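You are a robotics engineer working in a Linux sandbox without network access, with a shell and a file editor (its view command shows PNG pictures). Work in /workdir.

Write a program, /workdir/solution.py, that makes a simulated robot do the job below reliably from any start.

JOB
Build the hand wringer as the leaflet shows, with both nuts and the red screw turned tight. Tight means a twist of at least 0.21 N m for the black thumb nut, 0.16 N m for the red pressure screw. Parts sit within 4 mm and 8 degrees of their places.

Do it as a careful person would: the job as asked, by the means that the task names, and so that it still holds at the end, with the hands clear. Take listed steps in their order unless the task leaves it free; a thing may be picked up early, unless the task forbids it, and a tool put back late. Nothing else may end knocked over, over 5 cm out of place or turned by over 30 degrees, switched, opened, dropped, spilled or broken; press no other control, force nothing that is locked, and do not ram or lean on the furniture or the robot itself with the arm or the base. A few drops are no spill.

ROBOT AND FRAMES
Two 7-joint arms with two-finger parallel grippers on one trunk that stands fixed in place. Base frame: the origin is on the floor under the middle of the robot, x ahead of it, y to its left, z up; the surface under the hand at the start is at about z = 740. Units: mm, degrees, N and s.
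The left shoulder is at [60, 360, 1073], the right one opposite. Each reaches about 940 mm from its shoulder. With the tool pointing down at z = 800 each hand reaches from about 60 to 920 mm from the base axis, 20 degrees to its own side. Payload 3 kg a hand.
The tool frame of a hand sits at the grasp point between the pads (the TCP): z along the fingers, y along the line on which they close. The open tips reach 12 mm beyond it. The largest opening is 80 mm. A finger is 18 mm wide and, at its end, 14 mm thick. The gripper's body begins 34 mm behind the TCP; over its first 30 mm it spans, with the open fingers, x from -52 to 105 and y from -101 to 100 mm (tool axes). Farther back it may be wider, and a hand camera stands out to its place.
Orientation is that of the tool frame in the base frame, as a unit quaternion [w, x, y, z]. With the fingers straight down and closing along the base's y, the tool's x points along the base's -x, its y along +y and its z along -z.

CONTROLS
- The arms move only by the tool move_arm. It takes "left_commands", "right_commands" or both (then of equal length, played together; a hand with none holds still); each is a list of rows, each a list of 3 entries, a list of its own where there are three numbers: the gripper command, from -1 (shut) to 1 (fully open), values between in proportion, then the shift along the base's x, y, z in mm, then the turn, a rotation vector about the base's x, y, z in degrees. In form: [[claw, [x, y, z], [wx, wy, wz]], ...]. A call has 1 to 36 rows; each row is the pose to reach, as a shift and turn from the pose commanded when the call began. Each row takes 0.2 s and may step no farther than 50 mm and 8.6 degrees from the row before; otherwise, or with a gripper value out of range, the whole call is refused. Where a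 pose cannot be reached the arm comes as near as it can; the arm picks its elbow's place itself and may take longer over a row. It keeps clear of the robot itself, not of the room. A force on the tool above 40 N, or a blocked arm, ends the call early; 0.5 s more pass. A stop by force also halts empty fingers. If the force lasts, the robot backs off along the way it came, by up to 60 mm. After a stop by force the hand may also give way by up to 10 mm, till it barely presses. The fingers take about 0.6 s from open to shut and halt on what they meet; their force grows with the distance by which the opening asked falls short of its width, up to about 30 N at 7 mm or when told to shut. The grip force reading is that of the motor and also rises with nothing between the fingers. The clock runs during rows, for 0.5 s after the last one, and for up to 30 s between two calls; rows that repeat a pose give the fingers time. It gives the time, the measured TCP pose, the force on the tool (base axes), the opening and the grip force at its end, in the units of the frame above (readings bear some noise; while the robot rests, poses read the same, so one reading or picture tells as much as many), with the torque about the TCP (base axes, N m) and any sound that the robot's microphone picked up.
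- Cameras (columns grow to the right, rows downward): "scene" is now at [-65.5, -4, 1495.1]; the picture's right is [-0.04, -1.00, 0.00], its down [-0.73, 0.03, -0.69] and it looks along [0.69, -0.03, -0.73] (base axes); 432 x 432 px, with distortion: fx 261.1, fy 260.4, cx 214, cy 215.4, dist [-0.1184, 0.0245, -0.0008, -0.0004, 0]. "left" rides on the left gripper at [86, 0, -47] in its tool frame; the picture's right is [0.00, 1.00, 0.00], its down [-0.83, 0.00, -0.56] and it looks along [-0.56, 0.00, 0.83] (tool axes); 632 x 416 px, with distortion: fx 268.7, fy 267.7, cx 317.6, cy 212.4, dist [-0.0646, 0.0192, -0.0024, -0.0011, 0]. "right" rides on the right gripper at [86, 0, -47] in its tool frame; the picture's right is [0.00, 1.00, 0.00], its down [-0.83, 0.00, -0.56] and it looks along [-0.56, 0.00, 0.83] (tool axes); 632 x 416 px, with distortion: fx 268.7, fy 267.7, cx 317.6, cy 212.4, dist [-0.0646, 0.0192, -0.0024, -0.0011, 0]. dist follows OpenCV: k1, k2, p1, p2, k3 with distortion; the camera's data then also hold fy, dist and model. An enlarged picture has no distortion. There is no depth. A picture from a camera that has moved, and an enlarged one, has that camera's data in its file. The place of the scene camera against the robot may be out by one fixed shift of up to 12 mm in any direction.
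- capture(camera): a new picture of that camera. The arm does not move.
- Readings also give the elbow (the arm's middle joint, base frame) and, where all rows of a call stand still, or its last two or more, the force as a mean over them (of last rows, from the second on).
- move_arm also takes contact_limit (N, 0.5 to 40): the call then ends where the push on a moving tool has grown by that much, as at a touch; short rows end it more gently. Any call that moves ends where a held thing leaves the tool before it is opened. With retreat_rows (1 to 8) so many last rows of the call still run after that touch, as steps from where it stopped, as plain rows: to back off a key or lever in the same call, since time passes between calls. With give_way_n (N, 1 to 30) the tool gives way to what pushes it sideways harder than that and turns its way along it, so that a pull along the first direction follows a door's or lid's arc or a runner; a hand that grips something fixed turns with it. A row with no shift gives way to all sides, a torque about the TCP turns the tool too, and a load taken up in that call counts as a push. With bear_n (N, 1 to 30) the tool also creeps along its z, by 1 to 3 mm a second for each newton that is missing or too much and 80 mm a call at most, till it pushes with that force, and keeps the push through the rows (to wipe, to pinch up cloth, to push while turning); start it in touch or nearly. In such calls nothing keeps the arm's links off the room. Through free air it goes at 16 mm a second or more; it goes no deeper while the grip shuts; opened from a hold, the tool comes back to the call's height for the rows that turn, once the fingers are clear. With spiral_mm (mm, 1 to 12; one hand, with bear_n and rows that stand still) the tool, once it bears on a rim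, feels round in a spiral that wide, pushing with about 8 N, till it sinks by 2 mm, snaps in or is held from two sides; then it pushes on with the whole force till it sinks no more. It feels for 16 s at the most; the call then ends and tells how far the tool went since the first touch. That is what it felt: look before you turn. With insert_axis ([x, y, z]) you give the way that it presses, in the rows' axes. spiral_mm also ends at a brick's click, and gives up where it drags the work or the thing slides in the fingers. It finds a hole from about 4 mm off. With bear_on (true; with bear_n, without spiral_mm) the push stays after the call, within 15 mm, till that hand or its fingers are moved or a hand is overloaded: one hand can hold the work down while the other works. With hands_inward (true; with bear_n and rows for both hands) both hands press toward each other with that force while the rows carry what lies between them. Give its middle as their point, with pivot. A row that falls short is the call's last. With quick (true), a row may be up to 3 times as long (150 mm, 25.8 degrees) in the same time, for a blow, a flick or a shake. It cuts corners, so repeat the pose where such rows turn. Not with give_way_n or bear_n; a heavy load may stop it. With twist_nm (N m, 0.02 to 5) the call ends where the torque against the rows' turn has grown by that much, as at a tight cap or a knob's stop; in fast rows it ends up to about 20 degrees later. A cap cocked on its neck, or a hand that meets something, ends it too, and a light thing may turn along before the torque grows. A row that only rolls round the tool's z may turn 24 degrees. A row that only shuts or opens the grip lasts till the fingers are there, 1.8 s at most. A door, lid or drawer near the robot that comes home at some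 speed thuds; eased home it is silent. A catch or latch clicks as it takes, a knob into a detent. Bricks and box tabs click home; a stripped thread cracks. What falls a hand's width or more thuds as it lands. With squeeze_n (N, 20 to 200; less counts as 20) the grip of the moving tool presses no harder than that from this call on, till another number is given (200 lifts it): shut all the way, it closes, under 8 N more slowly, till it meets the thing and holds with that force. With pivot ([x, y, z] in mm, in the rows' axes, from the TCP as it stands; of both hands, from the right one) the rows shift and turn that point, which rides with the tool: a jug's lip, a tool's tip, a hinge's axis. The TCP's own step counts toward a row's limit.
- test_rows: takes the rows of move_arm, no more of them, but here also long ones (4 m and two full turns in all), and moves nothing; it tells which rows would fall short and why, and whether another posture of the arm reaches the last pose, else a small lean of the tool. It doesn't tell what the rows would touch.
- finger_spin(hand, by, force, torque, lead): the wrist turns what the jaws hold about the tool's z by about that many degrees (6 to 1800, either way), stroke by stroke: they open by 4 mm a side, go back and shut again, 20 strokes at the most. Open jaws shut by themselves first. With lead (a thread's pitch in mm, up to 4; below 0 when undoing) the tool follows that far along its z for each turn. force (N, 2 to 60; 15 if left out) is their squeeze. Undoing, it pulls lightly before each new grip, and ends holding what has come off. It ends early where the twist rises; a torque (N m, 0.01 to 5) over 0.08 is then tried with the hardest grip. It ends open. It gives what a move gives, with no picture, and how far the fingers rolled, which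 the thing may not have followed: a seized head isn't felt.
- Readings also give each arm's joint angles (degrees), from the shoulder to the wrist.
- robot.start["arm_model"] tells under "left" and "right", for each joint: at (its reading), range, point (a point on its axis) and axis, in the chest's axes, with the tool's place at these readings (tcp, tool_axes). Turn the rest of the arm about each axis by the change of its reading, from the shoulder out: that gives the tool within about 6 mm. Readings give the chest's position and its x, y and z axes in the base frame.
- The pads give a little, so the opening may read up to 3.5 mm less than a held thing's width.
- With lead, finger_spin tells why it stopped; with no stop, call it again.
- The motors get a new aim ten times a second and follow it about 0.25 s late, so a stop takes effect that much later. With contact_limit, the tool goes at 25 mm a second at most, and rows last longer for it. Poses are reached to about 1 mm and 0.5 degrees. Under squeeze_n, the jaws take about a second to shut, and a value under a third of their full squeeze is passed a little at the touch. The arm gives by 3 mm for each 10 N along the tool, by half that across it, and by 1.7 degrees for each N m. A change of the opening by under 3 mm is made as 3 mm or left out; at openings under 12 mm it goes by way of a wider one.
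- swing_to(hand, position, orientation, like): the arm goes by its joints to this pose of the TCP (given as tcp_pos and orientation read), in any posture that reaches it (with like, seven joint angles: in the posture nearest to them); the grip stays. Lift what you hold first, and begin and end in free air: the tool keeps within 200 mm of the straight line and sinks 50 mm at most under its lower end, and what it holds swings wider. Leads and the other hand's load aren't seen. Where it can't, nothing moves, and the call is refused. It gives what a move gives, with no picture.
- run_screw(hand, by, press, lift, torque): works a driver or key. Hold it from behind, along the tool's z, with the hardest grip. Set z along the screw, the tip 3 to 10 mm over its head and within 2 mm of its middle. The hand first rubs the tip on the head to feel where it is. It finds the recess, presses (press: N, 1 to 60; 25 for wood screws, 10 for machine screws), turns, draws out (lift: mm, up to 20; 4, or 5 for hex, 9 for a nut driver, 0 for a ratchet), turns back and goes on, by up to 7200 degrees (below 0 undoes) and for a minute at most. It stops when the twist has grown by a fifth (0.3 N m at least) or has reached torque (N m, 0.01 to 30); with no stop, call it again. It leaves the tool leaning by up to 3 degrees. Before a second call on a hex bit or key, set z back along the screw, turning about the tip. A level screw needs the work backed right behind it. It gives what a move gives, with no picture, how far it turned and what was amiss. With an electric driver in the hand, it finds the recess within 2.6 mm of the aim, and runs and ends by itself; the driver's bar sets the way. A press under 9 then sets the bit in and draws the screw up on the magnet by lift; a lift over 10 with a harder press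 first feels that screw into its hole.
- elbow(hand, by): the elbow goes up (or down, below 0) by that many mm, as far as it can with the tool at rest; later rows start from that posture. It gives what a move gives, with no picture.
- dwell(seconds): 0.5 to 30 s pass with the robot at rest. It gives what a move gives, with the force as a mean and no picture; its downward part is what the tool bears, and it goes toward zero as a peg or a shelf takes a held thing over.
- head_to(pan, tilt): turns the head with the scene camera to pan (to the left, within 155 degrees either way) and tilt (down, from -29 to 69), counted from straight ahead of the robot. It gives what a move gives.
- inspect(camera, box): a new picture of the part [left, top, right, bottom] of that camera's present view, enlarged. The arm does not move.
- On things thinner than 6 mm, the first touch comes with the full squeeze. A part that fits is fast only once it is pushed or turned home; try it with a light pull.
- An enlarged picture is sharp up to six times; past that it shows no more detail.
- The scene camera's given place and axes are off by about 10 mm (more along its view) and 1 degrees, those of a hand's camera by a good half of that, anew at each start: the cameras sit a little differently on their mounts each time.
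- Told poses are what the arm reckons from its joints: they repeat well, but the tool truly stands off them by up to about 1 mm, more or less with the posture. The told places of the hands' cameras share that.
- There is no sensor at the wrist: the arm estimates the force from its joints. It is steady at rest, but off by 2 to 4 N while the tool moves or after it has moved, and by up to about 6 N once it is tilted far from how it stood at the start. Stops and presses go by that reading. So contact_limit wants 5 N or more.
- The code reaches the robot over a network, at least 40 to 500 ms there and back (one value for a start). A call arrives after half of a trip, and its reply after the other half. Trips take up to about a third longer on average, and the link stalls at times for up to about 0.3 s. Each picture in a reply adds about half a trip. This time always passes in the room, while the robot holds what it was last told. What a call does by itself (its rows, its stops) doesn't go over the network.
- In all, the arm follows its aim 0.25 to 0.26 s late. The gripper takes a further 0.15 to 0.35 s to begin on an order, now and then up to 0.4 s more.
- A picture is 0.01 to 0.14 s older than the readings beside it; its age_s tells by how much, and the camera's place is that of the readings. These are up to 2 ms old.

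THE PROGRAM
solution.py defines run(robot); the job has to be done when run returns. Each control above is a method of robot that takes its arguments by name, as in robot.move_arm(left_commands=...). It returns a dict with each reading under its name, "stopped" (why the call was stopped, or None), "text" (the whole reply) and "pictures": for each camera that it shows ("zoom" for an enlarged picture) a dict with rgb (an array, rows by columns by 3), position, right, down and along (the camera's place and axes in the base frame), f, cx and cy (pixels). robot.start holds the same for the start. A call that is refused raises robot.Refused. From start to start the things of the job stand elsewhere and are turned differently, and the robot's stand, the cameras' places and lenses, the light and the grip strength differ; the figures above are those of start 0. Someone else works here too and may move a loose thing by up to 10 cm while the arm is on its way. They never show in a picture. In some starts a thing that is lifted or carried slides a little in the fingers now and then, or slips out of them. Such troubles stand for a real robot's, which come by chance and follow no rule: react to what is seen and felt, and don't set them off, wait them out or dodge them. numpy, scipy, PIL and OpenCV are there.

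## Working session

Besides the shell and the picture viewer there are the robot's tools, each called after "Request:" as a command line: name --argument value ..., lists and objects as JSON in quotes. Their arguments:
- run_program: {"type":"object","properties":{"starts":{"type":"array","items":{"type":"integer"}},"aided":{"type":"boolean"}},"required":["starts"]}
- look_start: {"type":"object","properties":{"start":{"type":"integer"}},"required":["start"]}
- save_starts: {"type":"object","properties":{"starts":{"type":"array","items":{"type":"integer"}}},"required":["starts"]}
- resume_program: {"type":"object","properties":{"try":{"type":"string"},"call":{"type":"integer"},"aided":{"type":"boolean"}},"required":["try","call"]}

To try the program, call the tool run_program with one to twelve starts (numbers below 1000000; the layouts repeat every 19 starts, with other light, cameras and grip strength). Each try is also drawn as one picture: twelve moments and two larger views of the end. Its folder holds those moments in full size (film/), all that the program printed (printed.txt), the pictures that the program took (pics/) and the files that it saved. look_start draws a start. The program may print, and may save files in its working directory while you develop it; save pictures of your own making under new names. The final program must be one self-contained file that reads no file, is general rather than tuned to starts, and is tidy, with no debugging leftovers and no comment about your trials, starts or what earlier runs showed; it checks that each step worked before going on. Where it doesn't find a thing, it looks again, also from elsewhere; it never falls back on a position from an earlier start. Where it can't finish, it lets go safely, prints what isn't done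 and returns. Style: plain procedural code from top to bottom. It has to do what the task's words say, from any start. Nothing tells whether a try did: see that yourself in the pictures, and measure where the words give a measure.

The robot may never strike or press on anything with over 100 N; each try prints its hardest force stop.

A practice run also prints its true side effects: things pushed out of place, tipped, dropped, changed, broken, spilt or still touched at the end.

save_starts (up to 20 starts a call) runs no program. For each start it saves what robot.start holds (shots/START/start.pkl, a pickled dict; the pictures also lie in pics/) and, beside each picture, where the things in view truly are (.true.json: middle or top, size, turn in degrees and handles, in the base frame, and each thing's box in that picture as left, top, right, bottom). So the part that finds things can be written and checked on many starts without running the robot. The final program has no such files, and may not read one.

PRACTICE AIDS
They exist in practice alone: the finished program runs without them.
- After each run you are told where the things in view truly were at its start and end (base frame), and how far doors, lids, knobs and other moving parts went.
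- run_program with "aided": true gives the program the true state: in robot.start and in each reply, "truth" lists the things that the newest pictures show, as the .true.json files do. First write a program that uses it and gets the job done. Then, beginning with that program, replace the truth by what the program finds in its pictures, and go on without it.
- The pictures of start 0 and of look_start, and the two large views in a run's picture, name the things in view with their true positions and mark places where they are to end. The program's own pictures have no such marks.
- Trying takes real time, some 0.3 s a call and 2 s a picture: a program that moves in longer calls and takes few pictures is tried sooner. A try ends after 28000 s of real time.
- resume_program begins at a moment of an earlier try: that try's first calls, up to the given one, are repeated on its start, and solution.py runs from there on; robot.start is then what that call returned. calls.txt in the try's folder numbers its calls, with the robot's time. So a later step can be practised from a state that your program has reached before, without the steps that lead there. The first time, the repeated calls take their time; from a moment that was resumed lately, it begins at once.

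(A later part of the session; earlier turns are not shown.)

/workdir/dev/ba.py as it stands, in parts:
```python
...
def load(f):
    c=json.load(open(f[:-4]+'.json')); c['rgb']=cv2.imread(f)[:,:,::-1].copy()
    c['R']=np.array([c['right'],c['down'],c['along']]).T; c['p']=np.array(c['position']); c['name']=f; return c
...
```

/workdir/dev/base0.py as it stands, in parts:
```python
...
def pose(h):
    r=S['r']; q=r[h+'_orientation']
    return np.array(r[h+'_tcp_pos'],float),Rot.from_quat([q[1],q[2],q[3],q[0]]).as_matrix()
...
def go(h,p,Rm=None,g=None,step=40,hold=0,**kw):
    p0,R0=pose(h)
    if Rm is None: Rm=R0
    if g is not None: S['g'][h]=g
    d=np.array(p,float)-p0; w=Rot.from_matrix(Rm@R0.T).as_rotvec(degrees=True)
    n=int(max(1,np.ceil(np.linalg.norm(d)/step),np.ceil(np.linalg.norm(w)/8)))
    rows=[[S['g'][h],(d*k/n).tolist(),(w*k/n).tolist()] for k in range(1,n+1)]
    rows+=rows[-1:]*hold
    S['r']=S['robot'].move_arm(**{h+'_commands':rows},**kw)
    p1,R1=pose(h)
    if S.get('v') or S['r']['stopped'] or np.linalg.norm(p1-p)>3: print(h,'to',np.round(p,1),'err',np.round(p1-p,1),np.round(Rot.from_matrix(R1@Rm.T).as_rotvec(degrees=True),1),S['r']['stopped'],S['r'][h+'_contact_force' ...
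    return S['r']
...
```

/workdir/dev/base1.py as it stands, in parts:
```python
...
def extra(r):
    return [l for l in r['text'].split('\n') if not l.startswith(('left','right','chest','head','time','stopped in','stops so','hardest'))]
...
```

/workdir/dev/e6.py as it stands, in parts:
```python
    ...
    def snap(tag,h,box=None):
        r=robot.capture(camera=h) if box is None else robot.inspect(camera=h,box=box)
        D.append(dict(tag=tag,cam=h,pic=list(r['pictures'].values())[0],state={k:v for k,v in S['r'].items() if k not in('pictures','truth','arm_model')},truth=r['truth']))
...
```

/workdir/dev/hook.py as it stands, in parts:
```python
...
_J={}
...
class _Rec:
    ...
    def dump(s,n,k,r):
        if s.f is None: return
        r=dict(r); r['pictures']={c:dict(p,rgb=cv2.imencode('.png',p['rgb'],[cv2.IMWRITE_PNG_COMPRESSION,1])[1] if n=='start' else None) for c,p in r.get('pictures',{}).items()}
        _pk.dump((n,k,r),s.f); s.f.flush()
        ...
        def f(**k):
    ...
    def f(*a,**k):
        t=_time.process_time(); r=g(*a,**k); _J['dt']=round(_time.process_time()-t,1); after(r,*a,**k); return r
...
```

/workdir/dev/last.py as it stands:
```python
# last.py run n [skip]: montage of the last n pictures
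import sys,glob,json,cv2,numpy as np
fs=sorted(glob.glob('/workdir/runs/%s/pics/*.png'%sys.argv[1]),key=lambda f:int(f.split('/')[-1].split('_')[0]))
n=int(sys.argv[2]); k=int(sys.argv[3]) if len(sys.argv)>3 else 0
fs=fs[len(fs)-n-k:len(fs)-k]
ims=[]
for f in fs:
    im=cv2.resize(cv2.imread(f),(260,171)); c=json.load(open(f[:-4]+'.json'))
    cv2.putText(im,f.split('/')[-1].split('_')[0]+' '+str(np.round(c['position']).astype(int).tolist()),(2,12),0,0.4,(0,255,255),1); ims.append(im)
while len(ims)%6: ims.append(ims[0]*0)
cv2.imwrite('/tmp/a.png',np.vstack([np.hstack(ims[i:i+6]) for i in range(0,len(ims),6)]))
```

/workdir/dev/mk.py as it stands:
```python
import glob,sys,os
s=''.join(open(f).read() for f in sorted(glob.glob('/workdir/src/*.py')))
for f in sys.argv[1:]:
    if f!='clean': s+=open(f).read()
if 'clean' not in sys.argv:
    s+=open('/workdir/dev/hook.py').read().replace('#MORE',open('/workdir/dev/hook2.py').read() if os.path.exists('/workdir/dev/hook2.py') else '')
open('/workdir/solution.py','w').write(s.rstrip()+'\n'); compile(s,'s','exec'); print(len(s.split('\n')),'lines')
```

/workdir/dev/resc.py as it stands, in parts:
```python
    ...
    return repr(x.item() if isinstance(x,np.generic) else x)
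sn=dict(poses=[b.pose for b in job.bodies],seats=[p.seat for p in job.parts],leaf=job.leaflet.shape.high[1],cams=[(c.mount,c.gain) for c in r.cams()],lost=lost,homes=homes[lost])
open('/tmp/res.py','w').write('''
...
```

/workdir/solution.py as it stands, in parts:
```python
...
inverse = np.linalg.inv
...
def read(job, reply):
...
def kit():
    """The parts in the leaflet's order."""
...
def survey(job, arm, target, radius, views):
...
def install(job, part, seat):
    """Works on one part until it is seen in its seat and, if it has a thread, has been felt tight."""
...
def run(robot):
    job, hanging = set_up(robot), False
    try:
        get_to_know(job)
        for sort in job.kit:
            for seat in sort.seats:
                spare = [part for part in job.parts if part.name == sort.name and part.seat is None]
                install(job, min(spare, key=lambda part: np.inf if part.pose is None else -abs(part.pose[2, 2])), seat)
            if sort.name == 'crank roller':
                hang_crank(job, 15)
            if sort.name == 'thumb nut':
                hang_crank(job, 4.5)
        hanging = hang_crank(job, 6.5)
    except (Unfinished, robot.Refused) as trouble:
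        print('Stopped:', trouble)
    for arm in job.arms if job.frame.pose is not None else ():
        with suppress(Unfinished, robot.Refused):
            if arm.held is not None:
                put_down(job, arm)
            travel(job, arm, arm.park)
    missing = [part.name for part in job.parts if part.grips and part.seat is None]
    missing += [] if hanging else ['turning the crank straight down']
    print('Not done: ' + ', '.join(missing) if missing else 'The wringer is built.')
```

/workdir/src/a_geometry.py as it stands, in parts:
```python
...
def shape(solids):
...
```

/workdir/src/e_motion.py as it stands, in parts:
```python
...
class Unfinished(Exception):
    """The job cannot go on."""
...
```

View /workdir/runs/042_start454/film.png

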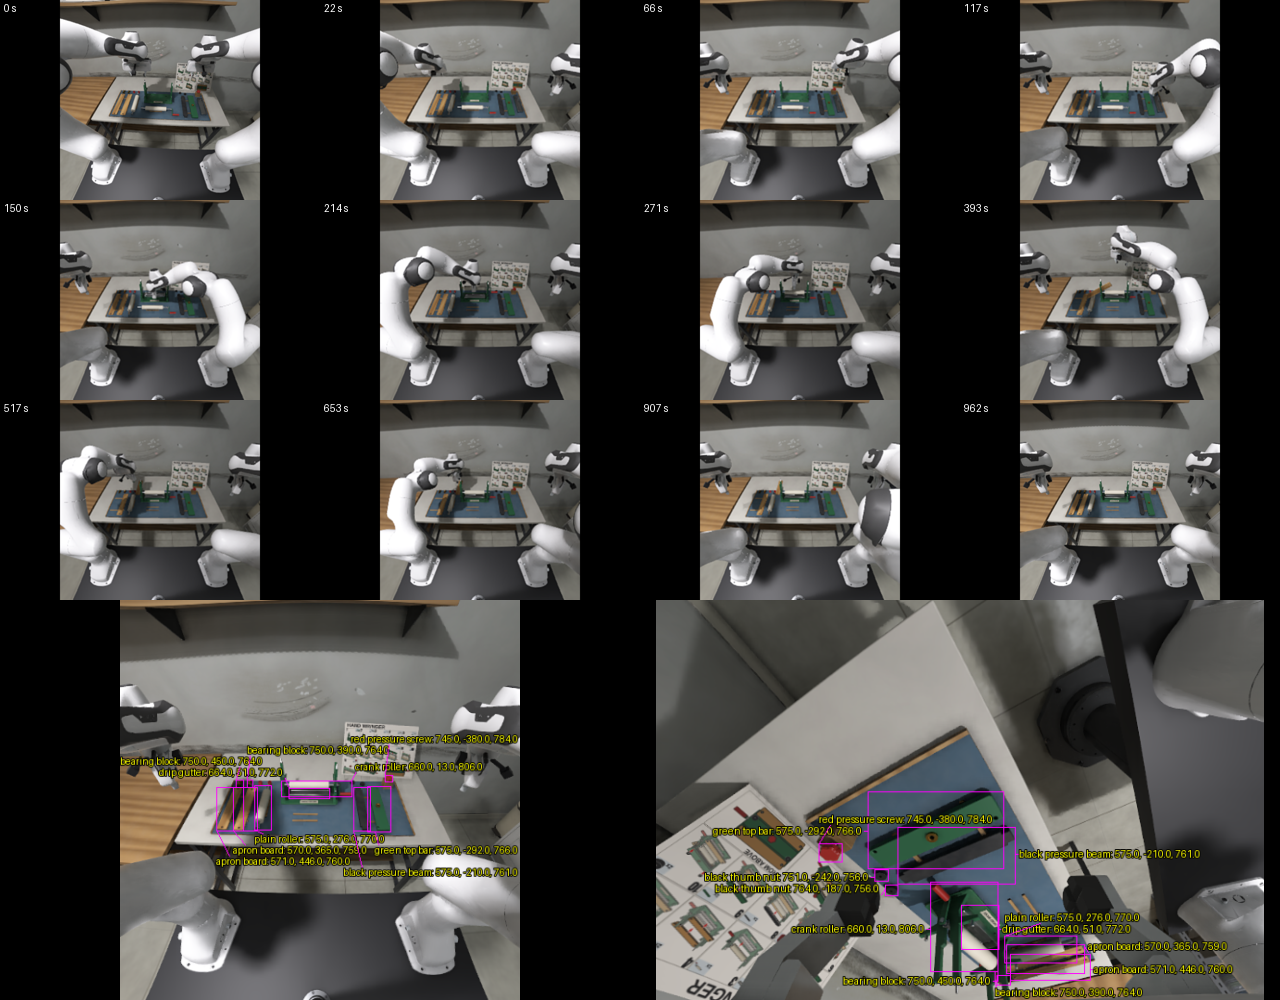

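```bash
cd /workdir; cat src/g_survey.py | sed -n '/^def get_to_know/,$p'; sed -n '/^def set_up/,/^def /p' src/*.py; cat dev/res.py; sed -n '1,60p;125,180p' runs/042_start454/calls.txt | tr '\n' ';'; echo;  sed -n '280,447p' runs/042_start454/calls.txt | tr '\n' ';' | sed 's/ s / /g; s/move_arm/m/g; s/inspect/i/g'
```

```text
def get_to_know(job):
    for arm in job.arms:
        slide(job, arm, arm.park, 45)
    find_frame(job)
    views = [(survey_board(job, arm), survey_frame(job, arm)) for arm in job.arms]
    calibrate(job, [board + frame for board, frame in views])
    if not find_leaflet(job, job.arms[1]):
        find_leaflet(job, job.arms[0])
    take_stock(job, views[0][0] + views[1][0])
    for arm in job.arms:
        travel(job, arm, arm.park)
    calibrate_scene(job)


def set_up(robot):
    job = Record(robot=robot, kit=kit())
    job.arms = [Record(name=name, side=side, shoulder=np.array([60, 360 * side, 1073]), opening=80, held=None,
                       usual_joints=list(robot.start[name + '_joint angles']), balked=[],
                       park=shift(400, 480 * side, 1100) @ turn(-60 * side * Z) @ DOWN)
                for name, side in (('left', 1), ('right', -1))]
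    read(job, robot.start)
    cameras = {name: Record(name=name, arm=None, lens=data, place=None, mount=np.eye(4), gain=rough_gain(data['rgb']))
               for name, data in robot.start['pictures'].items()}
    job.scene = cameras['scene']
    for arm in job.arms:
        arm.camera = cameras[arm.name]
        arm.camera.arm, arm.camera.place = arm, inverse(arm.tool) @ camera_pose(arm.camera.lens)
    job.frame, job.board = Record(shape=frame_shape(), pose=None), Record(shape=board_shape(), pose=None)
    job.leaflet = Record(shape=leaflet_shape(800), pose=None)
    holder = kind('screw holder', holder_shape(), [None], [], [], spread=(6, 6, 3, 2, 2, 12))
    job.parts = [Record(**vars(sort), pose=None, homes=[], seat=None, overturned=False, doubted=np.zeros(3))
                 for sort in job.kit + [holder] for _ in sort.seats]
    job.bodies = [job.frame, job.board, job.leaflet] + job.parts
    return job


def turn_head(job, pan, tilt):
# res.py run n tag nkinds : builds a solution.py that goes on from a snapshot; resume at the printed call
exec(open('/workdir/dev/snap.py').read())
r=Run(sys.argv[1]); sn=r.at(int(sys.argv[2]),sys.argv[3]); st=dict(r.R[0][2]); st['pictures']={c:dict(p,rgb=p['rgb'].shape) for c,p in st['pictures'].items()}
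def plain(x):
    if isinstance(x,np.ndarray): return 'np.array(%r)'%x.tolist()
    if isinstance(x,dict): return '{'+','.join('%r:%s'%(k,plain(v)) for k,v in x.items())+'}'
    if isinstance(x,(list,tuple)): return '['+','.join(map(plain,x))+']'
    return repr(x.item() if isinstance(x,np.generic) else x)
open('/tmp/res.py','w').write('''
_sn,_st=%s,%s
_su=set_up
def set_up(robot):
    for p in _st['pictures'].values(): p['rgb']=np.full(p['rgb'],128,np.uint8)
    job=_su(Record(start=_st)); job.robot=robot; return job
def get_to_know(job):
    sn=_sn
    for b,p in zip(job.bodies,sn['poses']): b.pose=p
    for b,p in zip(job.parts,sn['seats']): b.seat=p
    job.leaflet.shape=leaflet_shape(sn['leaf'])
    for a,v in zip(job.arms,sn['arms']): vars(a).update(v)
    for c,v in zip((job.scene,job.arms[0].camera,job.arms[1].camera),sn['cams']): c.mount,c.gain,c.place=v
    order(job,'dwell',seconds=0.5)
    for k in job.kit: k.seats=k.seats[sum(p.seat is not None for p in job.parts if p.name==k.name):]
    job.kit=[k for k in job.kit if k.seats][:%s]
'''%(plain(sn),plain(st),sys.argv[4]))
os.system('python3 /workdir/dev/mk.py /tmp/res.py'); print('snapshot at',sn['n'],r.R[sn['n']][2].get('time_s'))
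1 3.1 s move_arm;2 6.1 s move_arm;3 7.2 s head_to;4 7.2 s capture;5 7.4 s inspect;6 13.5 s move_arm;7 13.6 s inspect;8 17.8 s move_arm;9 17.9 s inspect;10 21.9 s move_arm;11 21.9 s inspect;12 24.6 s move_arm;13 24.7 s inspect;14 28.4 s move_arm;15 28.5 s inspect;16 32.3 s move_arm;17 32.4 s inspect;18 35.9 s move_arm;19 37.1 s elbow;20 40.9 s move_arm;21 40.9 s inspect;22 45.0 s move_arm;23 45.0 s inspect;24 48.9 s move_arm;25 48.9 s inspect;26 52.0 s move_arm;27 52.1 s inspect;28 55.8 s move_arm;29 55.8 s inspect;30 59.7 s move_arm;31 59.7 s inspect;32 63.6 s move_arm;33 63.7 s inspect;34 65.7 s move_arm;35 65.8 s inspect;36 97.0 s move_arm;37 98.2 s elbow;38 101.6 s move_arm;39 102.7 s elbow;40 102.7 s inspect;41 102.8 s inspect;42 103.2 s inspect;43 106.0 s move_arm;44 106.0 s inspect;45 111.0 s move_arm;46 111.1 s inspect;47 117.1 s move_arm;48 120.7 s move_arm;49 120.8 s inspect;50 124.6 s move_arm;51 124.7 s inspect;52 129.3 s move_arm;53 131.0 s move_arm;54 133.8 s move_arm;55 138.7 s move_arm;56 140.9 s move_arm;57 147.5 s move_arm;58 147.6 s inspect;59 147.7 s inspect;60 150.0 s move_arm;125 226.0 s inspect;126 226.1 s inspect;127 227.2 s move_arm;128 231.8 s move_arm;129 232.6 s move_arm;130 232.7 s inspect;131 232.8 s inspect;132 234.8 s move_arm;133 236.8 s move_arm;134 236.9 s inspect;135 239.6 s move_arm;136 240.5 s elbow;137 240.6 s inspect;138 245.4 s move_arm;139 245.5 s inspect;140 250.1 s move_arm;141 250.2 s inspect;142 255.3 s move_arm;143 257.7 s move_arm;144 258.8 s elbow;145 260.8 s move_arm;146 260.9 s inspect;147 267.8 s move_arm;148 270.7 s move_arm;149 270.8 s inspect;150 275.4 s move_arm;151 277.1 s move_arm;152 278.7 s move_arm;153 279.7 s move_arm;154 281.7 s move_arm;155 286.9 s move_arm;156 287.6 s move_arm;157 287.7 s inspect;158 292.8 s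 move_arm;159 294.7 s move_arm;160 296.7 s move_arm;161 296.8 s inspect;162 298.5 s inspect;163 303.9 s move_arm;164 304.8 s move_arm;165 304.9 s inspect;166 309.9 s move_arm;167 309.9 s inspect;168 312.6 s move_arm;169 312.7 s inspect;170 317.4 s move_arm;171 319.1 s move_arm;172 321.8 s move_arm;173 326.6 s move_arm;174 328.6 s move_arm;175 328.7 s inspect;176 331.9 s move_arm;177 332.0 s inspect;178 336.1 s move_arm;179 336.1 s inspect;180 340.0 s move_arm;
280 594.2 i;281 594.5 i;282 596.1 m;283 596.2 i;284 601.0 m;285 601.9 elbow;286 601.9 i;287 606.6 m;288 607.8 m;289 607.9 i;290 612.7 m;291 613.4 m;292 615.4 m;293 615.5 i;294 618.7 m;295 619.6 elbow;296 619.7 i;297 623.9 m;298 624.0 i;299 628.4 m;300 629.6 m;301 629.7 i;302 634.1 m;303 634.9 m;304 636.9 m;305 636.9 i;306 640.7 m;307 641.5 elbow;308 641.6 i;309 646.5 m;310 646.5 i;311 652.6 m;312 656.2 m;313 657.2 elbow;314 660.1 m;315 665.1 swing_to;316 669.9 m;317 672.0 m;318 672.1 i;319 677.1 m;320 677.9 m;321 678.0 i;322 682.8 m;323 684.0 elbow;324 684.0 i;325 688.4 m;326 689.5 m;327 689.6 i;328 694.5 m;329 695.3 m;330 697.3 m;331 700.9 m;332 701.0 i;333 704.9 m;334 705.0 i;335 708.8 m;336 708.9 i;337 713.3 m;338 714.2 elbow;339 717.1 m;340 718.3 elbow;341 718.4 i;342 722.4 m;343 722.5 i;344 726.2 m;345 726.3 i;346 738.7 m;347 739.7 elbow;348 743.1 m;349 743.2 i;350 748.1 m;351 749.0 elbow;352 749.1 i;353 749.4 i;354 751.0 m;355 751.9 elbow;356 752.0 i;357 756.8 m;358 756.9 i;359 763.3 m;360 764.3 m;361 765.2 elbow;362 765.3 i;363 769.9 m;364 770.7 m;365 772.7 m;366 772.8 i;367 777.9 m;368 778.8 m;369 778.9 i;370 783.7 m;371 784.6 elbow;372 784.7 i;373 790.8 m;374 794.3 m;375 795.2 elbow;376 795.3 i;377 800.0 m;378 800.7 m;379 802.7 m;380 802.8 i;381 808.0 m;382 809.0 m;383 809.0 i;384 813.9 m;385 815.2 elbow;386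 815.3 i;387 819.9 m;388 820.0 i;389 824.7 m;390 825.4 m;391 827.4 m;392 827.5 i;393 831.5 m;394 832.6 elbow;395 832.7 i;396 837.7 m;397 837.8 i;398 844.0 m;399 847.6 m;400 848.6 elbow;401 851.3 m;402 856.2 swing_to;403 860.9 m;404 863.1 m;405 867.9 m;406 870.0 m;407 870.1 i;408 874.1 m;409 874.2 i;410 878.0 m;411 878.1 i;412 882.5 m;413 883.3 elbow;414 886.3 m;415 887.4 elbow;416 887.5 i;417 891.5 m;418 891.6 i;419 895.4 m;420 895.4 i;421 907.1 m;422 908.5 elbow;423 911.8 m;424 911.9 i;425 916.7 m;426 916.8 i;427 917.1 i;428 918.7 m;429 918.8 i;430 923.7 m;431 923.7 i;432 929.8 m;433 930.8 m;434 932.0 elbow;435 932.1 i;436 936.9 m;437 938.6 m;438 941.4 m;439 946.7 m;440 946.8 i;441 946.9 i;442 951.9 m;443 952.8 m;444 954.8 m;445 959.5 m;446 960.9 m;447 961.8 elbow;
```

```bash
cd /workdir; cat > dev/sh_survey.py <<'E'

_su=set_up
def set_up(robot):
    st=dict(robot.dwell(seconds=0.5)); st['pictures']={c:robot.capture(camera=c)['pictures'][c] for c in('scene','left','right')}
    robot.f.seek(0); robot.f.truncate(); robot.dump('start',{},st); _J['n']=0
    job=_su(Record(start=st)); job.robot=robot
    job.arms[0].usual_joints=[8.1,4.8,4.1,106.8,-0.4,68.4,12.4]; job.arms[1].usual_joints=[1.3,-4.4,1.9,120.7,0.2,63.7,3.1]
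    return job
_gk=get_to_know
def get_to_know(job):
    _gk(job)
    _pk.dump(dict(poses=[b.pose for b in job.bodies],leaf=job.leaflet.shape.high[1],cams=[(c.mount,c.gain) for c in (job.scene,job.arms[0].camera,job.arms[1].camera)]),open('survey.pkl','wb'))
    raise Unfinished('survey only')
E
python3 dev/mk.py dev/sh_survey.py
```

```text
1998 lines
```

Request:
resume_program --try "042_start454" --call 1

```text
start 454: the program ran to its end; ended at 108 s after 49 calls; force stops 0; side effects: none; picture: runs/043_start454/film.png
truly, at the start (base frame, mm): drip gutter middle [575.0, -385.0, 761.0], turned 0.0 degrees; crank roller middle [494.0, 28.0, 765.0], turned -90.0 degrees; plain roller middle [575.0, 276.0, 770.0], turned 0.0 degrees; bearing block middle [750.0, 450.0, 764.0], turned -90.0 degrees; red spring middle [750.0, 330.0, 761.0], turned -90.0 degrees; apron board middle [570.0, 365.0, 759.0], turned 0.0 degrees; bearing block middle [750.0, 390.0, 764.0], turned -90.0 degrees; red spring middle [750.0, 275.0, 761.0], turned -90.0 degrees; apron board middle [570.0, 447.0, 759.0], turned 0.0 degrees; black pressure beam middle [575.0, -210.0, 761.0], turned 0.0 degrees; green top bar middle [575.0, -292.0, 766.0], turned 0.0 degrees; black thumb nut middle [764.0, -187.0, 756.0], turned -96.0 degrees; black thumb nut middle [751.0, -242.0, 756.0], turned -55.0 degrees; red pressure screw middle [745.0, -380.0, 784.0], turned -90.0 degrees; wringer frame middle [665.0, 50.0, 860.0], turned -90.0 degrees; screw holder middle [745.0, -380.0, 769.0], turned -90.0 degrees
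truly, at the end (base frame, mm): drip gutter middle [575.0, -385.0, 761.0], turned 0.0 degrees; crank roller middle [494.0, 28.0, 765.0], turned -90.0 degrees; plain roller middle [575.0, 276.0, 770.0], turned 0.0 degrees; bearing block middle [750.0, 450.0, 764.0], turned -90.0 degrees; red spring middle [750.0, 330.0, 761.0], turned -90.0 degrees; apron board middle [570.0, 365.0, 759.0], turned 0.0 degrees; bearing block middle [750.0, 390.0, 764.0], turned -90.0 degrees; red spring middle [750.0, 275.0, 761.0], turned -90.0 degrees; apron board middle [570.0, 447.0, 759.0], turned 0.0 degrees; black pressure beam middle [575.0, -210.0, 761.0], turned 0.0 degrees; green top bar middle [575.0, -292.0, 766.0], turned 0.0 degrees; black thumb nut middle [764.0, -187.0, 756.0], turned -96.0 degrees; black thumb nut middle [751.0, -242.0, 756.0], turned -55.0 degrees; red pressure screw middle [745.0, -380.0, 784.0], turned -90.0 degrees
Stopped: survey only
Not done: drip gutter, crank roller, apron board, apron board, plain roller, bearing block, bearing block, red spring, red spring, pressure beam, top bar, thumb nut, thumb nut, pressure screw, turning the crank straight down
```

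```bash
cd /workdir; ls runs/043_start454; cp runs/043_start454/survey.pkl /tmp/clean_042_start454.pkl; cp runs/043_start454/survey.pkl dev/data/survey_454.pkl
cat > dev/ress.py <<'E'
# ress.py survey.pkl nseated lost nkinds [extra.py]: solution.py that goes on from a surveyed start
exec(open('/workdir/dev/snap.py').read())
sn=pickle.load(open(sys.argv[1],'rb')); n=int(sys.argv[2]); lost=int(sys.argv[3])
seats=[s for k in kit() for s in k.seats]; alike=[k.alike for k in kit() for s in k.seats]
sn['seats']=[s if i<n else None for i,s in enumerate(seats)]+[None]
sn['homes']=[sn['poses'][3+lost]@a for a in alike[lost]]; sn['lost']=lost
for i in range(n): sn['poses'][3+i]=sn['poses'][0]@seats[i]
for i,p in enumerate(sn['poses'][3:]): print(i,None if p is None else vec(inverse(sn['poses'][0])@p).round(1))
src=open('/workdir/dev/resc.py').read()
exec(src[src.index('def plain'):src.index('sn=dict(')]); exec(src[src.index("open('/tmp/res.py'"):])
E
python3 dev/ress.py dev/data/survey_454.pkl 2 2 1
```

```text
calls.txt
film
film.png
log.txt
pics
printed.txt
rec.pkl
snaps.pkl
solution.py
survey.pkl
2003 lines
0 [ 0.   0.  11.2  0.  -0.  -0. ]
1 [ 0.   0.  77.8  0.  -0.  -0. ]
2 [-95.6 314.    7.2  -0.3  -0.2  90. ]
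3 [-95.6 396.    6.8  -0.   -0.   90. ]
4 [-90.  224.9  21.6  -0.    0.   90. ]
5 [ 85.5 338.    0.4  -2.6  -2.5  -0.1]
6 [ 85.4 400.5   0.6   5.1  -1.7  -0.4]
7 [ 84.3 223.7   0.4   1.1   1.3 137.8]
8 [ 84.7 278.4   0.5  -0.4   1.3  87. ]
9 [ -90.2 -258.5    4.9   -0.1    0.    90. ]
10 [ -90.2 -340.5    5.6    0.    -0.    90. ]
11 [  85.6 -290.7   -0.9   -2.9   -0.4 -179.3]
12 [  99.1 -236.    -0.9   -1.7    0.4   31.1]
13 [  81.  -433.8    1.1   -0.1   -7.1 -150.3]
14 [  79.8 -428.6   -0.8   -0.2   -0.3  179.7]
```

```bash
cd /workdir; python3 dev/ress.py dev/data/survey_454.pkl 2 3 1 | head -1; python3 - <<'E'
s=open('/workdir/solution.py').read()
old="install(job, min(spare, key=lambda part: np.inf if part.pose is None else -abs(part.pose[2, 2])), seat)"
assert old in s
s=s.replace(old,"install(job, spare[-1], seat)")
open('/workdir/solution.py','w').write(s)
E
```

```text
2003 linesException ignored on flushing sys.stdout:
BrokenPipeError: [Errno 32] Broken pipe
```

Request:
resume_program --try "042_start454" --call 174

```text
start 454: the program ran to its end; ended at 625 s after 151 calls; force stops 0; side effects: none; picture: runs/044_start454/film.png
truly, at the start (base frame, mm): drip gutter middle [575.0, -385.0, 761.0], turned 0.0 degrees; crank roller middle [494.0, 28.0, 765.0], turned -90.0 degrees; plain roller middle [575.0, 276.0, 770.0], turned 0.0 degrees; bearing block middle [750.0, 450.0, 764.0], turned -90.0 degrees; red spring middle [750.0, 330.0, 761.0], turned -90.0 degrees; apron board middle [570.0, 365.0, 759.0], turned 0.0 degrees; bearing block middle [750.0, 390.0, 764.0], turned -90.0 degrees; red spring middle [750.0, 275.0, 761.0], turned -90.0 degrees; apron board middle [570.0, 447.0, 759.0], turned 0.0 degrees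; black pressure beam middle [575.0, -210.0, 761.0], turned 0.0 degrees; green top bar middle [575.0, -292.0, 766.0], turned 0.0 degrees; black thumb nut middle [764.0, -187.0, 756.0], turned -96.0 degrees; black thumb nut middle [751.0, -242.0, 756.0], turned -55.0 degrees; red pressure screw middle [745.0, -380.0, 784.0], turned -90.0 degrees; wringer frame middle [665.0, 50.0, 860.0], turned -90.0 degrees; screw holder middle [745.0, -380.0, 769.0], turned -90.0 degrees
truly, at the end (base frame, mm): drip gutter middle [664.0, 51.0, 772.0], turned 90.0 degrees; crank roller middle [661.0, 12.0, 806.0], turned -90.0 degrees; plain roller middle [575.0, 276.0, 770.0], turned 0.0 degrees; bearing block middle [750.0, 450.0, 764.0], turned -90.0 degrees; red spring middle [750.0, 330.0, 761.0], turned -90.0 degrees; apron board middle [602.0, 50.0, 838.0], turned -90.0 degrees; bearing block middle [750.0, 390.0, 764.0], turned -90.0 degrees; red spring middle [750.0, 275.0, 761.0], turned -90.0 degrees; apron board middle [727.0, 50.0, 838.0], turned 90.0 degrees; black pressure beam middle [575.0, -210.0, 761.0], turned 0.0 degrees; green top bar middle [575.0, -292.0, 766.0], turned 0.0 degrees; black thumb nut middle [764.0, -187.0, 756.0], turned -96.0 degrees; black thumb nut middle [751.0, -242.0, 756.0], turned -55.0 degrees; red pressure screw middle [745.0, -380.0, 784.0], turned -90.0 degrees
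Not done: plain roller, bearing block, bearing block, red spring, red spring, pressure beam, top bar, thumb nut, thumb nut, pressure screw, turning the crank straight down
```

```bash
cd /workdir; dev/F 044_start454 | cut -c1-220 | head -70; python3 dev/last.py 044_start454 24 20
```

```text
 357.1 #14 stock 12.0 [('apron boa', [-95.0, 315.0, 6.0]), ('apron boa', None), ('plain rol', [-90.0, 226.0, 21.0]), ('bearing b', [85.0, 339.0, 0.0]), ('bearing b', [85.0, 401.0, 0.0]), ('red sprin', [84.0, 225.0, -0.0]
 385.8 #21 survey frame
 402.8 #30 survey frame
 402.8 #30 aslant 0.8640292315691248 [-1.4 157.3 107.3 -11.3 -87.9 29.5] 29.4
 444.8 #36 look apron board True [-0.8 156.2 106.6 -11.2 -87.8 29.6] 0.89 1.4
 444.8 #36 on frame True
 444.8 #36 plan apron board None 0.2
 444.8 #36 plan apron board left 29.1 w 8.6 22.6 pick [-10.8 186. 114. -20. -19.7 -76.7] put [-166.9 12.9 46.1 -19.3 -33.3 116.4] 0.2
 451.4 #39 grasp False 23.0 [-0.8 156.2 106.6 -11.2 -87.8 29.6] 0.98
 458.9 #44 look apron board True [-0.8 156.2 106.5 -11.3 -87.6 29.6] 0.87 1.2
 458.9 #44 plan apron board None 0.2
 458.9 #44 plan apron board left 29.1 w 8.6 22.6 pick [-10.8 186.1 113.8 -20.1 -19.6 -76.7] put [-166.9 12.9 46.1 -19.3 -33.3 116.4] 0.2
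 471.2 #49 grasp True 9.0 [-0.8 156.2 106.5 -11.3 -87.6 29.6] 0.97
 485.9 #56 measure True [-174.1 38.5 75.9 -16. 56.9 25.8] in [-15.6 -26.3 3.2 -68.8 -71.1 70.1] 0.95 0.2
 490.1 #57 move_arm left [499.9, 63.1, 794.6] F [-2.5, 2.0, 1.6] o 9.0 r15 touch
 493.3 #59 put down
 504.0 #66 look apron board True [-183.2 30. 4.8 -1.8 -1.1 31.9] 0.88 1.6
 504.0 #66 plan apron board left 1.5 w 49.7 63.7 pick [-183.6 30.4 20.3 -0.5 -2.2 -58.1] put [62. 0. 100.5 -0. -0. -90.] 0.2
 515.1 #71 grasp True 49.3 [-182.7 29.1 4.8 -1.8 -1.1 31.9] 0.81
 529.0 #78 measure True [61.4 1.8 134.8 -0.8 1.3 179.5] in [0.3 2.2 16.4 -1.2 -0. 90.1] 0.96 0.3
 531.4 #81 measure True [63. 0.2 106.4 -0.2 -0.2 179.8] in [0.7 2.6 16.2 -1.1 0. 90.2] 0.96 0.2
 532.6 #84 measure True [62. 0.2 106.1 -0.6 0.2 -179.7] in [0.8 2.6 16.2 -1.1 0. 90.2] 0.94 0.2
 533.8 #87 measure True [61.8 0.4 106. -0.2 -0.3 179.8] in [0.5 2.8 16.4 -1. 0.1 90.2] 0.95 0.2
 537.2 #91 measure True [62.7 -0.1 85. -0. 0.2 179.9] in [0.5 2.6 16.3 -1. 0. 90.2] 0.97 0.2
 537.2 #91 insert True 49.3
 548.8 #99 look apron board True [62.1 -1.1 84.2 -0. 0.7 0.] 0.84 1.1
 548.8 #99 DONE apron board [1.1 0.7]
 557.1 #104 look apron board True [-95. 315. 6.1 -0.1 0.1 90.] 0.93 0.9
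 557.1 #104 plan apron board left 1.4 w 49.7 63.7 pick [-95. 315. 20.1 -0.1 -0. -0.] put [-62. -0. 99. -0. -0. -90.] 0.2
 569.2 #109 grasp True 49.4 [-94.6 315.6 6.1 -0.1 0.1 89.9] 0.97
 582.7 #115 measure True [-61.3 0.9 134.8 0.7 -0.6 179.8] in [1. 0.7 15. 0.4 0.3 90.1] 0.94 0.3
 585.2 #118 measure True [-62.1 0.3 106.2 -0. 0.2 179.8] in [1. 0.5 14.9 0.4 0.2 90.] 0.95 0.2
 586.4 #121 measure True [-62.3 0.2 106.1 -0. -0.2 -179.6] in [0.8 0.5 14.7 0.4 0.2 90.] 0.94 0.2
 587.6 #124 measure True [-62.2 0.3 105.7 0. 0.2 179.8] in [0.8 0.6 14.9 0.4 0.2 90.] 0.95 0.2
 591.0 #128 measure True [-62.3 0.2 84.3 0.1 0. -179.7] in [0.8 0.7 14.6 0.4 0.3 90.1] 0.67 0.2
 591.0 #128 insert True 49.4
 601.8 #135 look apron board True [-62.5 -0.3 84.4 0.1 0.1 0.3] 0.87 1.2
 601.8 #135 DONE apron board [0.5 0.4]
 615.0 #142 find crank True [0.3 -0.4 77.9 -0.2 12.1 0.3] 2.2
 615.0 #142 plan crank roller None 0.2
 615.0 #142 crank 12.1 frame [664.96 50.54 -0.]
 625.4 #147 end cpu 74.586127906
```

View /tmp/a.png

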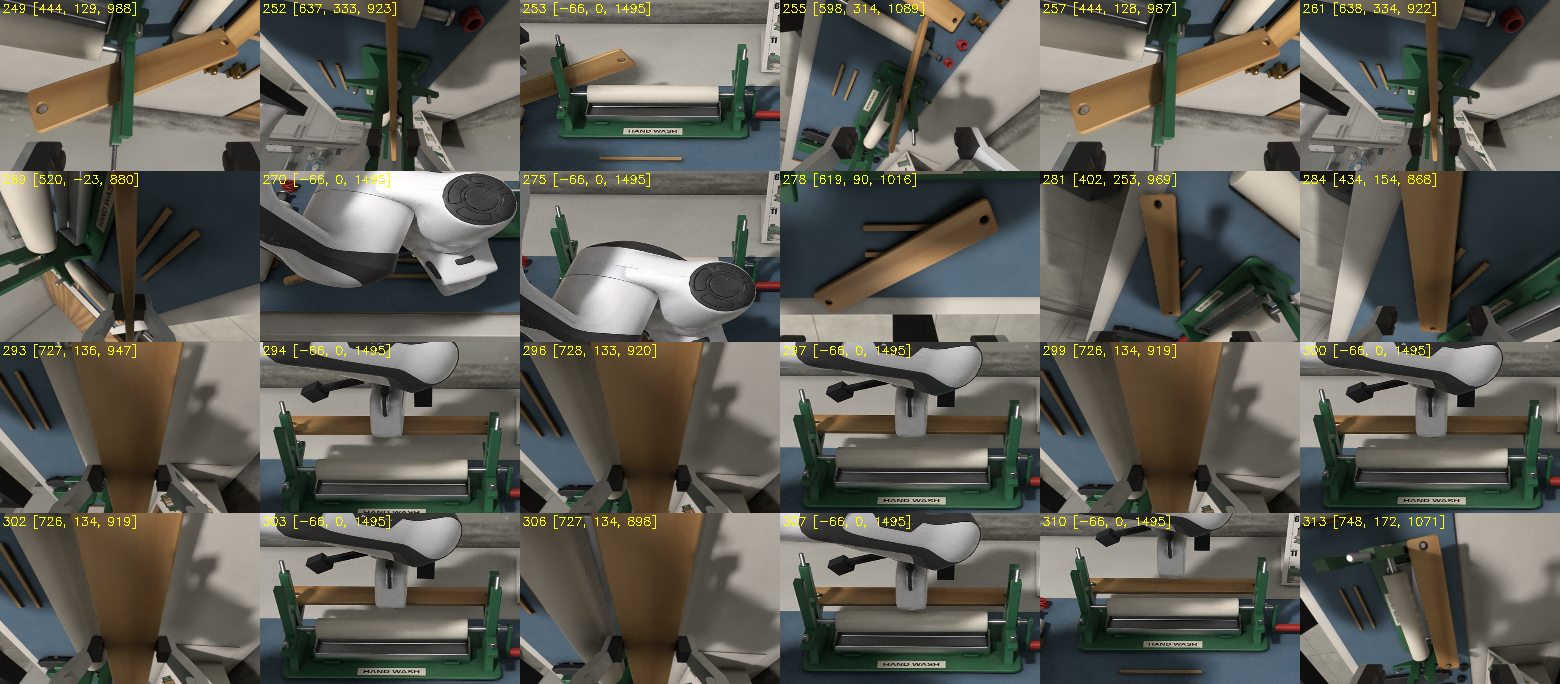

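```bash
cd /workdir; cat > solution.py <<'E'
def run(robot):
    print(robot.start['text'][:1200])
    for c in ('left','scene'): robot.capture(camera=c)
    robot.inspect(camera='scene',box=[90,110,230,250])
E
sed -n '/^def stance_cost/,/^def /p;/^def travel/,/^$/p' src/e_motion.py; grep -n "TOUCH" src/*.py; sed -n '/^def by_edge/,/^$/p;/^def grips/,/^$/p' src/f_parts.py
```

```text
def stance_cost(land, arm, tools, *openings):
    """How awkward each tool pose is for the arm; infinite if out of reach or in collision. The fingers are
    checked at each of the openings."""
    forearms, cost = posture(arm, tools)
    tilt, ahead = angle(tools[:, :3, 2], -Z), tools[:, 0, 3] - 200 * tools[:, 0, 2].clip(None, 0)
    cost = np.where((tilt < 72) & (ahead < land.farthest), cost + tilt / 25, np.inf)
    for pose in arm.balked:
        cost += 5 * np.exp(-norm((tools - pose) / (0.6, 0.6, 0.6, 150), axis=(1, 2)) ** 2)
    able = np.flatnonzero(np.isfinite(cost))
    for some in np.array_split(able, len(able) // 300 + 1):
        clear = headroom(land, tools[some], PALM_SKIN)[:, 1:] > MARGINS[1:]
        clear &= headroom(land, forearms[some], FOREARM_SKIN)[:, [-2, -1, -1, -1]] > 8
        for side, opening in product((0, 180), openings):
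            fingers = tools[some] @ turn(side * Z)
            fingers[:, :3, 3] += fingers[:, :3, 1] * np.resize(opening, len(tools))[some, None] / 2
            clear &= headroom(land, fingers, FINGER_SKIN)[:, :-1] > 1
        cost[some] += np.array([np.inf, 4, 1.5, 0.4, 0])[clear.sum(1)]
    return cost


def between(arm, start, goal, step):
def travel(job, arm, goal, further=0):
    """Takes the tool over everything to a goal in free air, with the other arm out of the way; tells whether
    it got there with room to go down so much further."""
    other = job.arms[arm is job.arms[0]]
    if goal is not arm.park and norm(other.tool[:3, 3] - other.park[:3, 3]) > 100:
        travel(job, other, other.park)
    land = terrain(job, arm.held)
    for again in (False, True):
        if again or abs(arm.joints[2]) > 75 or abs(arm.joints[4]) > 110:
            unwind(job, arm)
        poses = route(land, arm, goal)
        if poses is None or not drive(job, arm, poses):
            if arm.held is not None and not holding(arm):
                return False
            continue
        if abs(dot(arm.elbow - arm.shoulder, unit(np.cross(forearm_now(arm)[:3, 3] - arm.shoulder, Z)))) > 20:
            with suppress(job.robot.Refused):
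                order(job, 'elbow', hand=arm.name, by=200)
        if has_room(land, arm, shift(z=-further) @ goal):
            if norm(goal[:3, 3] - arm.tool[:3, 3]) < 3 or feel(job, arm, goal, 10):
                return True
            break
    arm.balked.append(goal)
    return False

src/e_motion.py:5:TOUCH = 7
src/e_motion.py:175:    return drive(job, arm, poses[1:] + between(arm, poses[-1], goal, step), contact_limit=TOUCH)
def grips(bases, width, tilts, depths, cost=0.0, rakes=()):
    """Ways to hold a part. Each base is a tool pose in the part's frame, which is then tilted about the line
    on which the fingers close and drawn back by a depth; the first depth is the best. Where room is short, the
    hand may come down off the middle by one of the rakes, and one finger draws the part in."""
    starts = [(7, 0), (4, 0)] + [(5, rake * side) for rake in rakes for side in (1, -1)]
    return [Record(pose=base @ turn(tilt * Y) @ shift(z=-depth), start=base @ turn(tilt * Y) @ shift(0, rake, -depth),
                   width=width, opening=min(80, width + 2 * (play + abs(rake))),
                   cost=cost + abs(depth - depths[0]) / 3 + norm(base[:2, 3]) / 15 + (play < 7) + abs(rake) / 8)
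            for base, tilt, depth, (play, rake) in product(bases, tilts, depths, starts)]

def by_edge(half_width, thickness):
    """Ways to hold a flat part that stands on a long edge."""
    bases = [shift(side * (half_width - 8), 0, thickness / 2) @ base
             for side in (1, -1) for base in across(0, (0, 25, -25), [90 * side])]
    return grips(bases, thickness, [0], (3,), 10, [11])
```

Request:
resume_program --try "042_start454" --call 243

```text
start 454: the program ran to its end; ended at 511 s after 3 calls; force stops 0; side effects: wringer frame is still touched; picture: runs/045_start454/film.png
truly, at the start (base frame, mm): drip gutter middle [575.0, -385.0, 761.0], turned 0.0 degrees; crank roller middle [494.0, 28.0, 765.0], turned -90.0 degrees; plain roller middle [575.0, 276.0, 770.0], turned 0.0 degrees; bearing block middle [750.0, 450.0, 764.0], turned -90.0 degrees; red spring middle [750.0, 330.0, 761.0], turned -90.0 degrees; apron board middle [570.0, 365.0, 759.0], turned 0.0 degrees; bearing block middle [750.0, 390.0, 764.0], turned -90.0 degrees; red spring middle [750.0, 275.0, 761.0], turned -90.0 degrees; apron board middle [570.0, 447.0, 759.0], turned 0.0 degrees; black pressure beam middle [575.0, -210.0, 761.0], turned 0.0 degrees; green top bar middle [575.0, -292.0, 766.0], turned 0.0 degrees; black thumb nut middle [764.0, -187.0, 756.0], turned -96.0 degrees; black thumb nut middle [751.0, -242.0, 756.0], turned -55.0 degrees; red pressure screw middle [745.0, -380.0, 784.0], turned -90.0 degrees; wringer frame middle [665.0, 50.0, 860.0], turned -90.0 degrees; screw holder middle [745.0, -380.0, 769.0], turned -90.0 degrees
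truly, at the end (base frame, mm): drip gutter middle [664.0, 51.0, 772.0], turned 90.0 degrees; crank roller middle [661.0, 12.0, 806.0], turned -90.0 degrees; plain roller middle [575.0, 276.0, 770.0], turned 0.0 degrees; bearing block middle [750.0, 450.0, 764.0], turned -90.0 degrees; red spring middle [750.0, 330.0, 761.0], turned -90.0 degrees; apron board middle [570.0, 365.0, 759.0], turned 0.0 degrees; bearing block middle [750.0, 390.0, 764.0], turned -90.0 degrees; red spring middle [750.0, 276.0, 761.0], turned -90.0 degrees; apron board middle [842.0, 241.0, 751.0], turned 0.0 degrees; black pressure beam middle [575.0, -210.0, 761.0], turned 0.0 degrees; green top bar middle [575.0, -292.0, 766.0], turned 0.0 degrees; black thumb nut middle [764.0, -187.0, 756.0], turned -96.0 degrees; black thumb nut middle [751.0, -242.0, 756.0], turned -55.0 degrees; red pressure screw middle [745.0, -380.0, 784.0], turned -90.0 degrees; wringer frame middle [665.0, 50.0, 860.0], turned -90.0 degrees; blue work board middle [600.0, 30.0, 747.0], turned -90.0 degrees
time_s: 510.7
left_tcp_pos: [837.1, 239.9, 775.2]
left_orientation: [0.002, -0.014, 1.0, -0.007]
left_contact_force: [-1.0, 0.6, 0.9]
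left_moment: [-0.1, -0.09, 0.02]
left_opening: 64.0
left_grip_force: 0.1
left_joint angles: [11.7, 69.6, -6.0, 51.3, 7.5, 59.1, 7.4]
left_elbow: [379.8, 302.0, 1106.2]
right_tcp_pos: [399.4, -479.9, 1099.8]
right_orientation: [0.001, -0.5, 0.866, 0.0]
right_contact_force: [0.4, -0.2, -0.3]
right_moment: [0.1, 0.19, -0.01]
right_opening: 79.7
right_grip_force: 0.0
right_joint angles: [-11.7, -35.3, -6.8, 147.8, -4.2, 67.4, -75.7]
right_elbow: [-55.2, -346.0, 1378.0]
left joints allow a turn about the tool's z of: [230.0, -120.0]
the left forearm leant on something, up to 38 N
chest position: [-0.2, -0.4, 1073.0]
chest axes: [[1.0, 0.0, 0.0003], [0.0, 1.0, 0.0003], [-0.0003, -0.0003, 1.0]]
head pan, tilt: [0.0, 46.9]
hardest press of base, trunk or arm so far: 38 N
```

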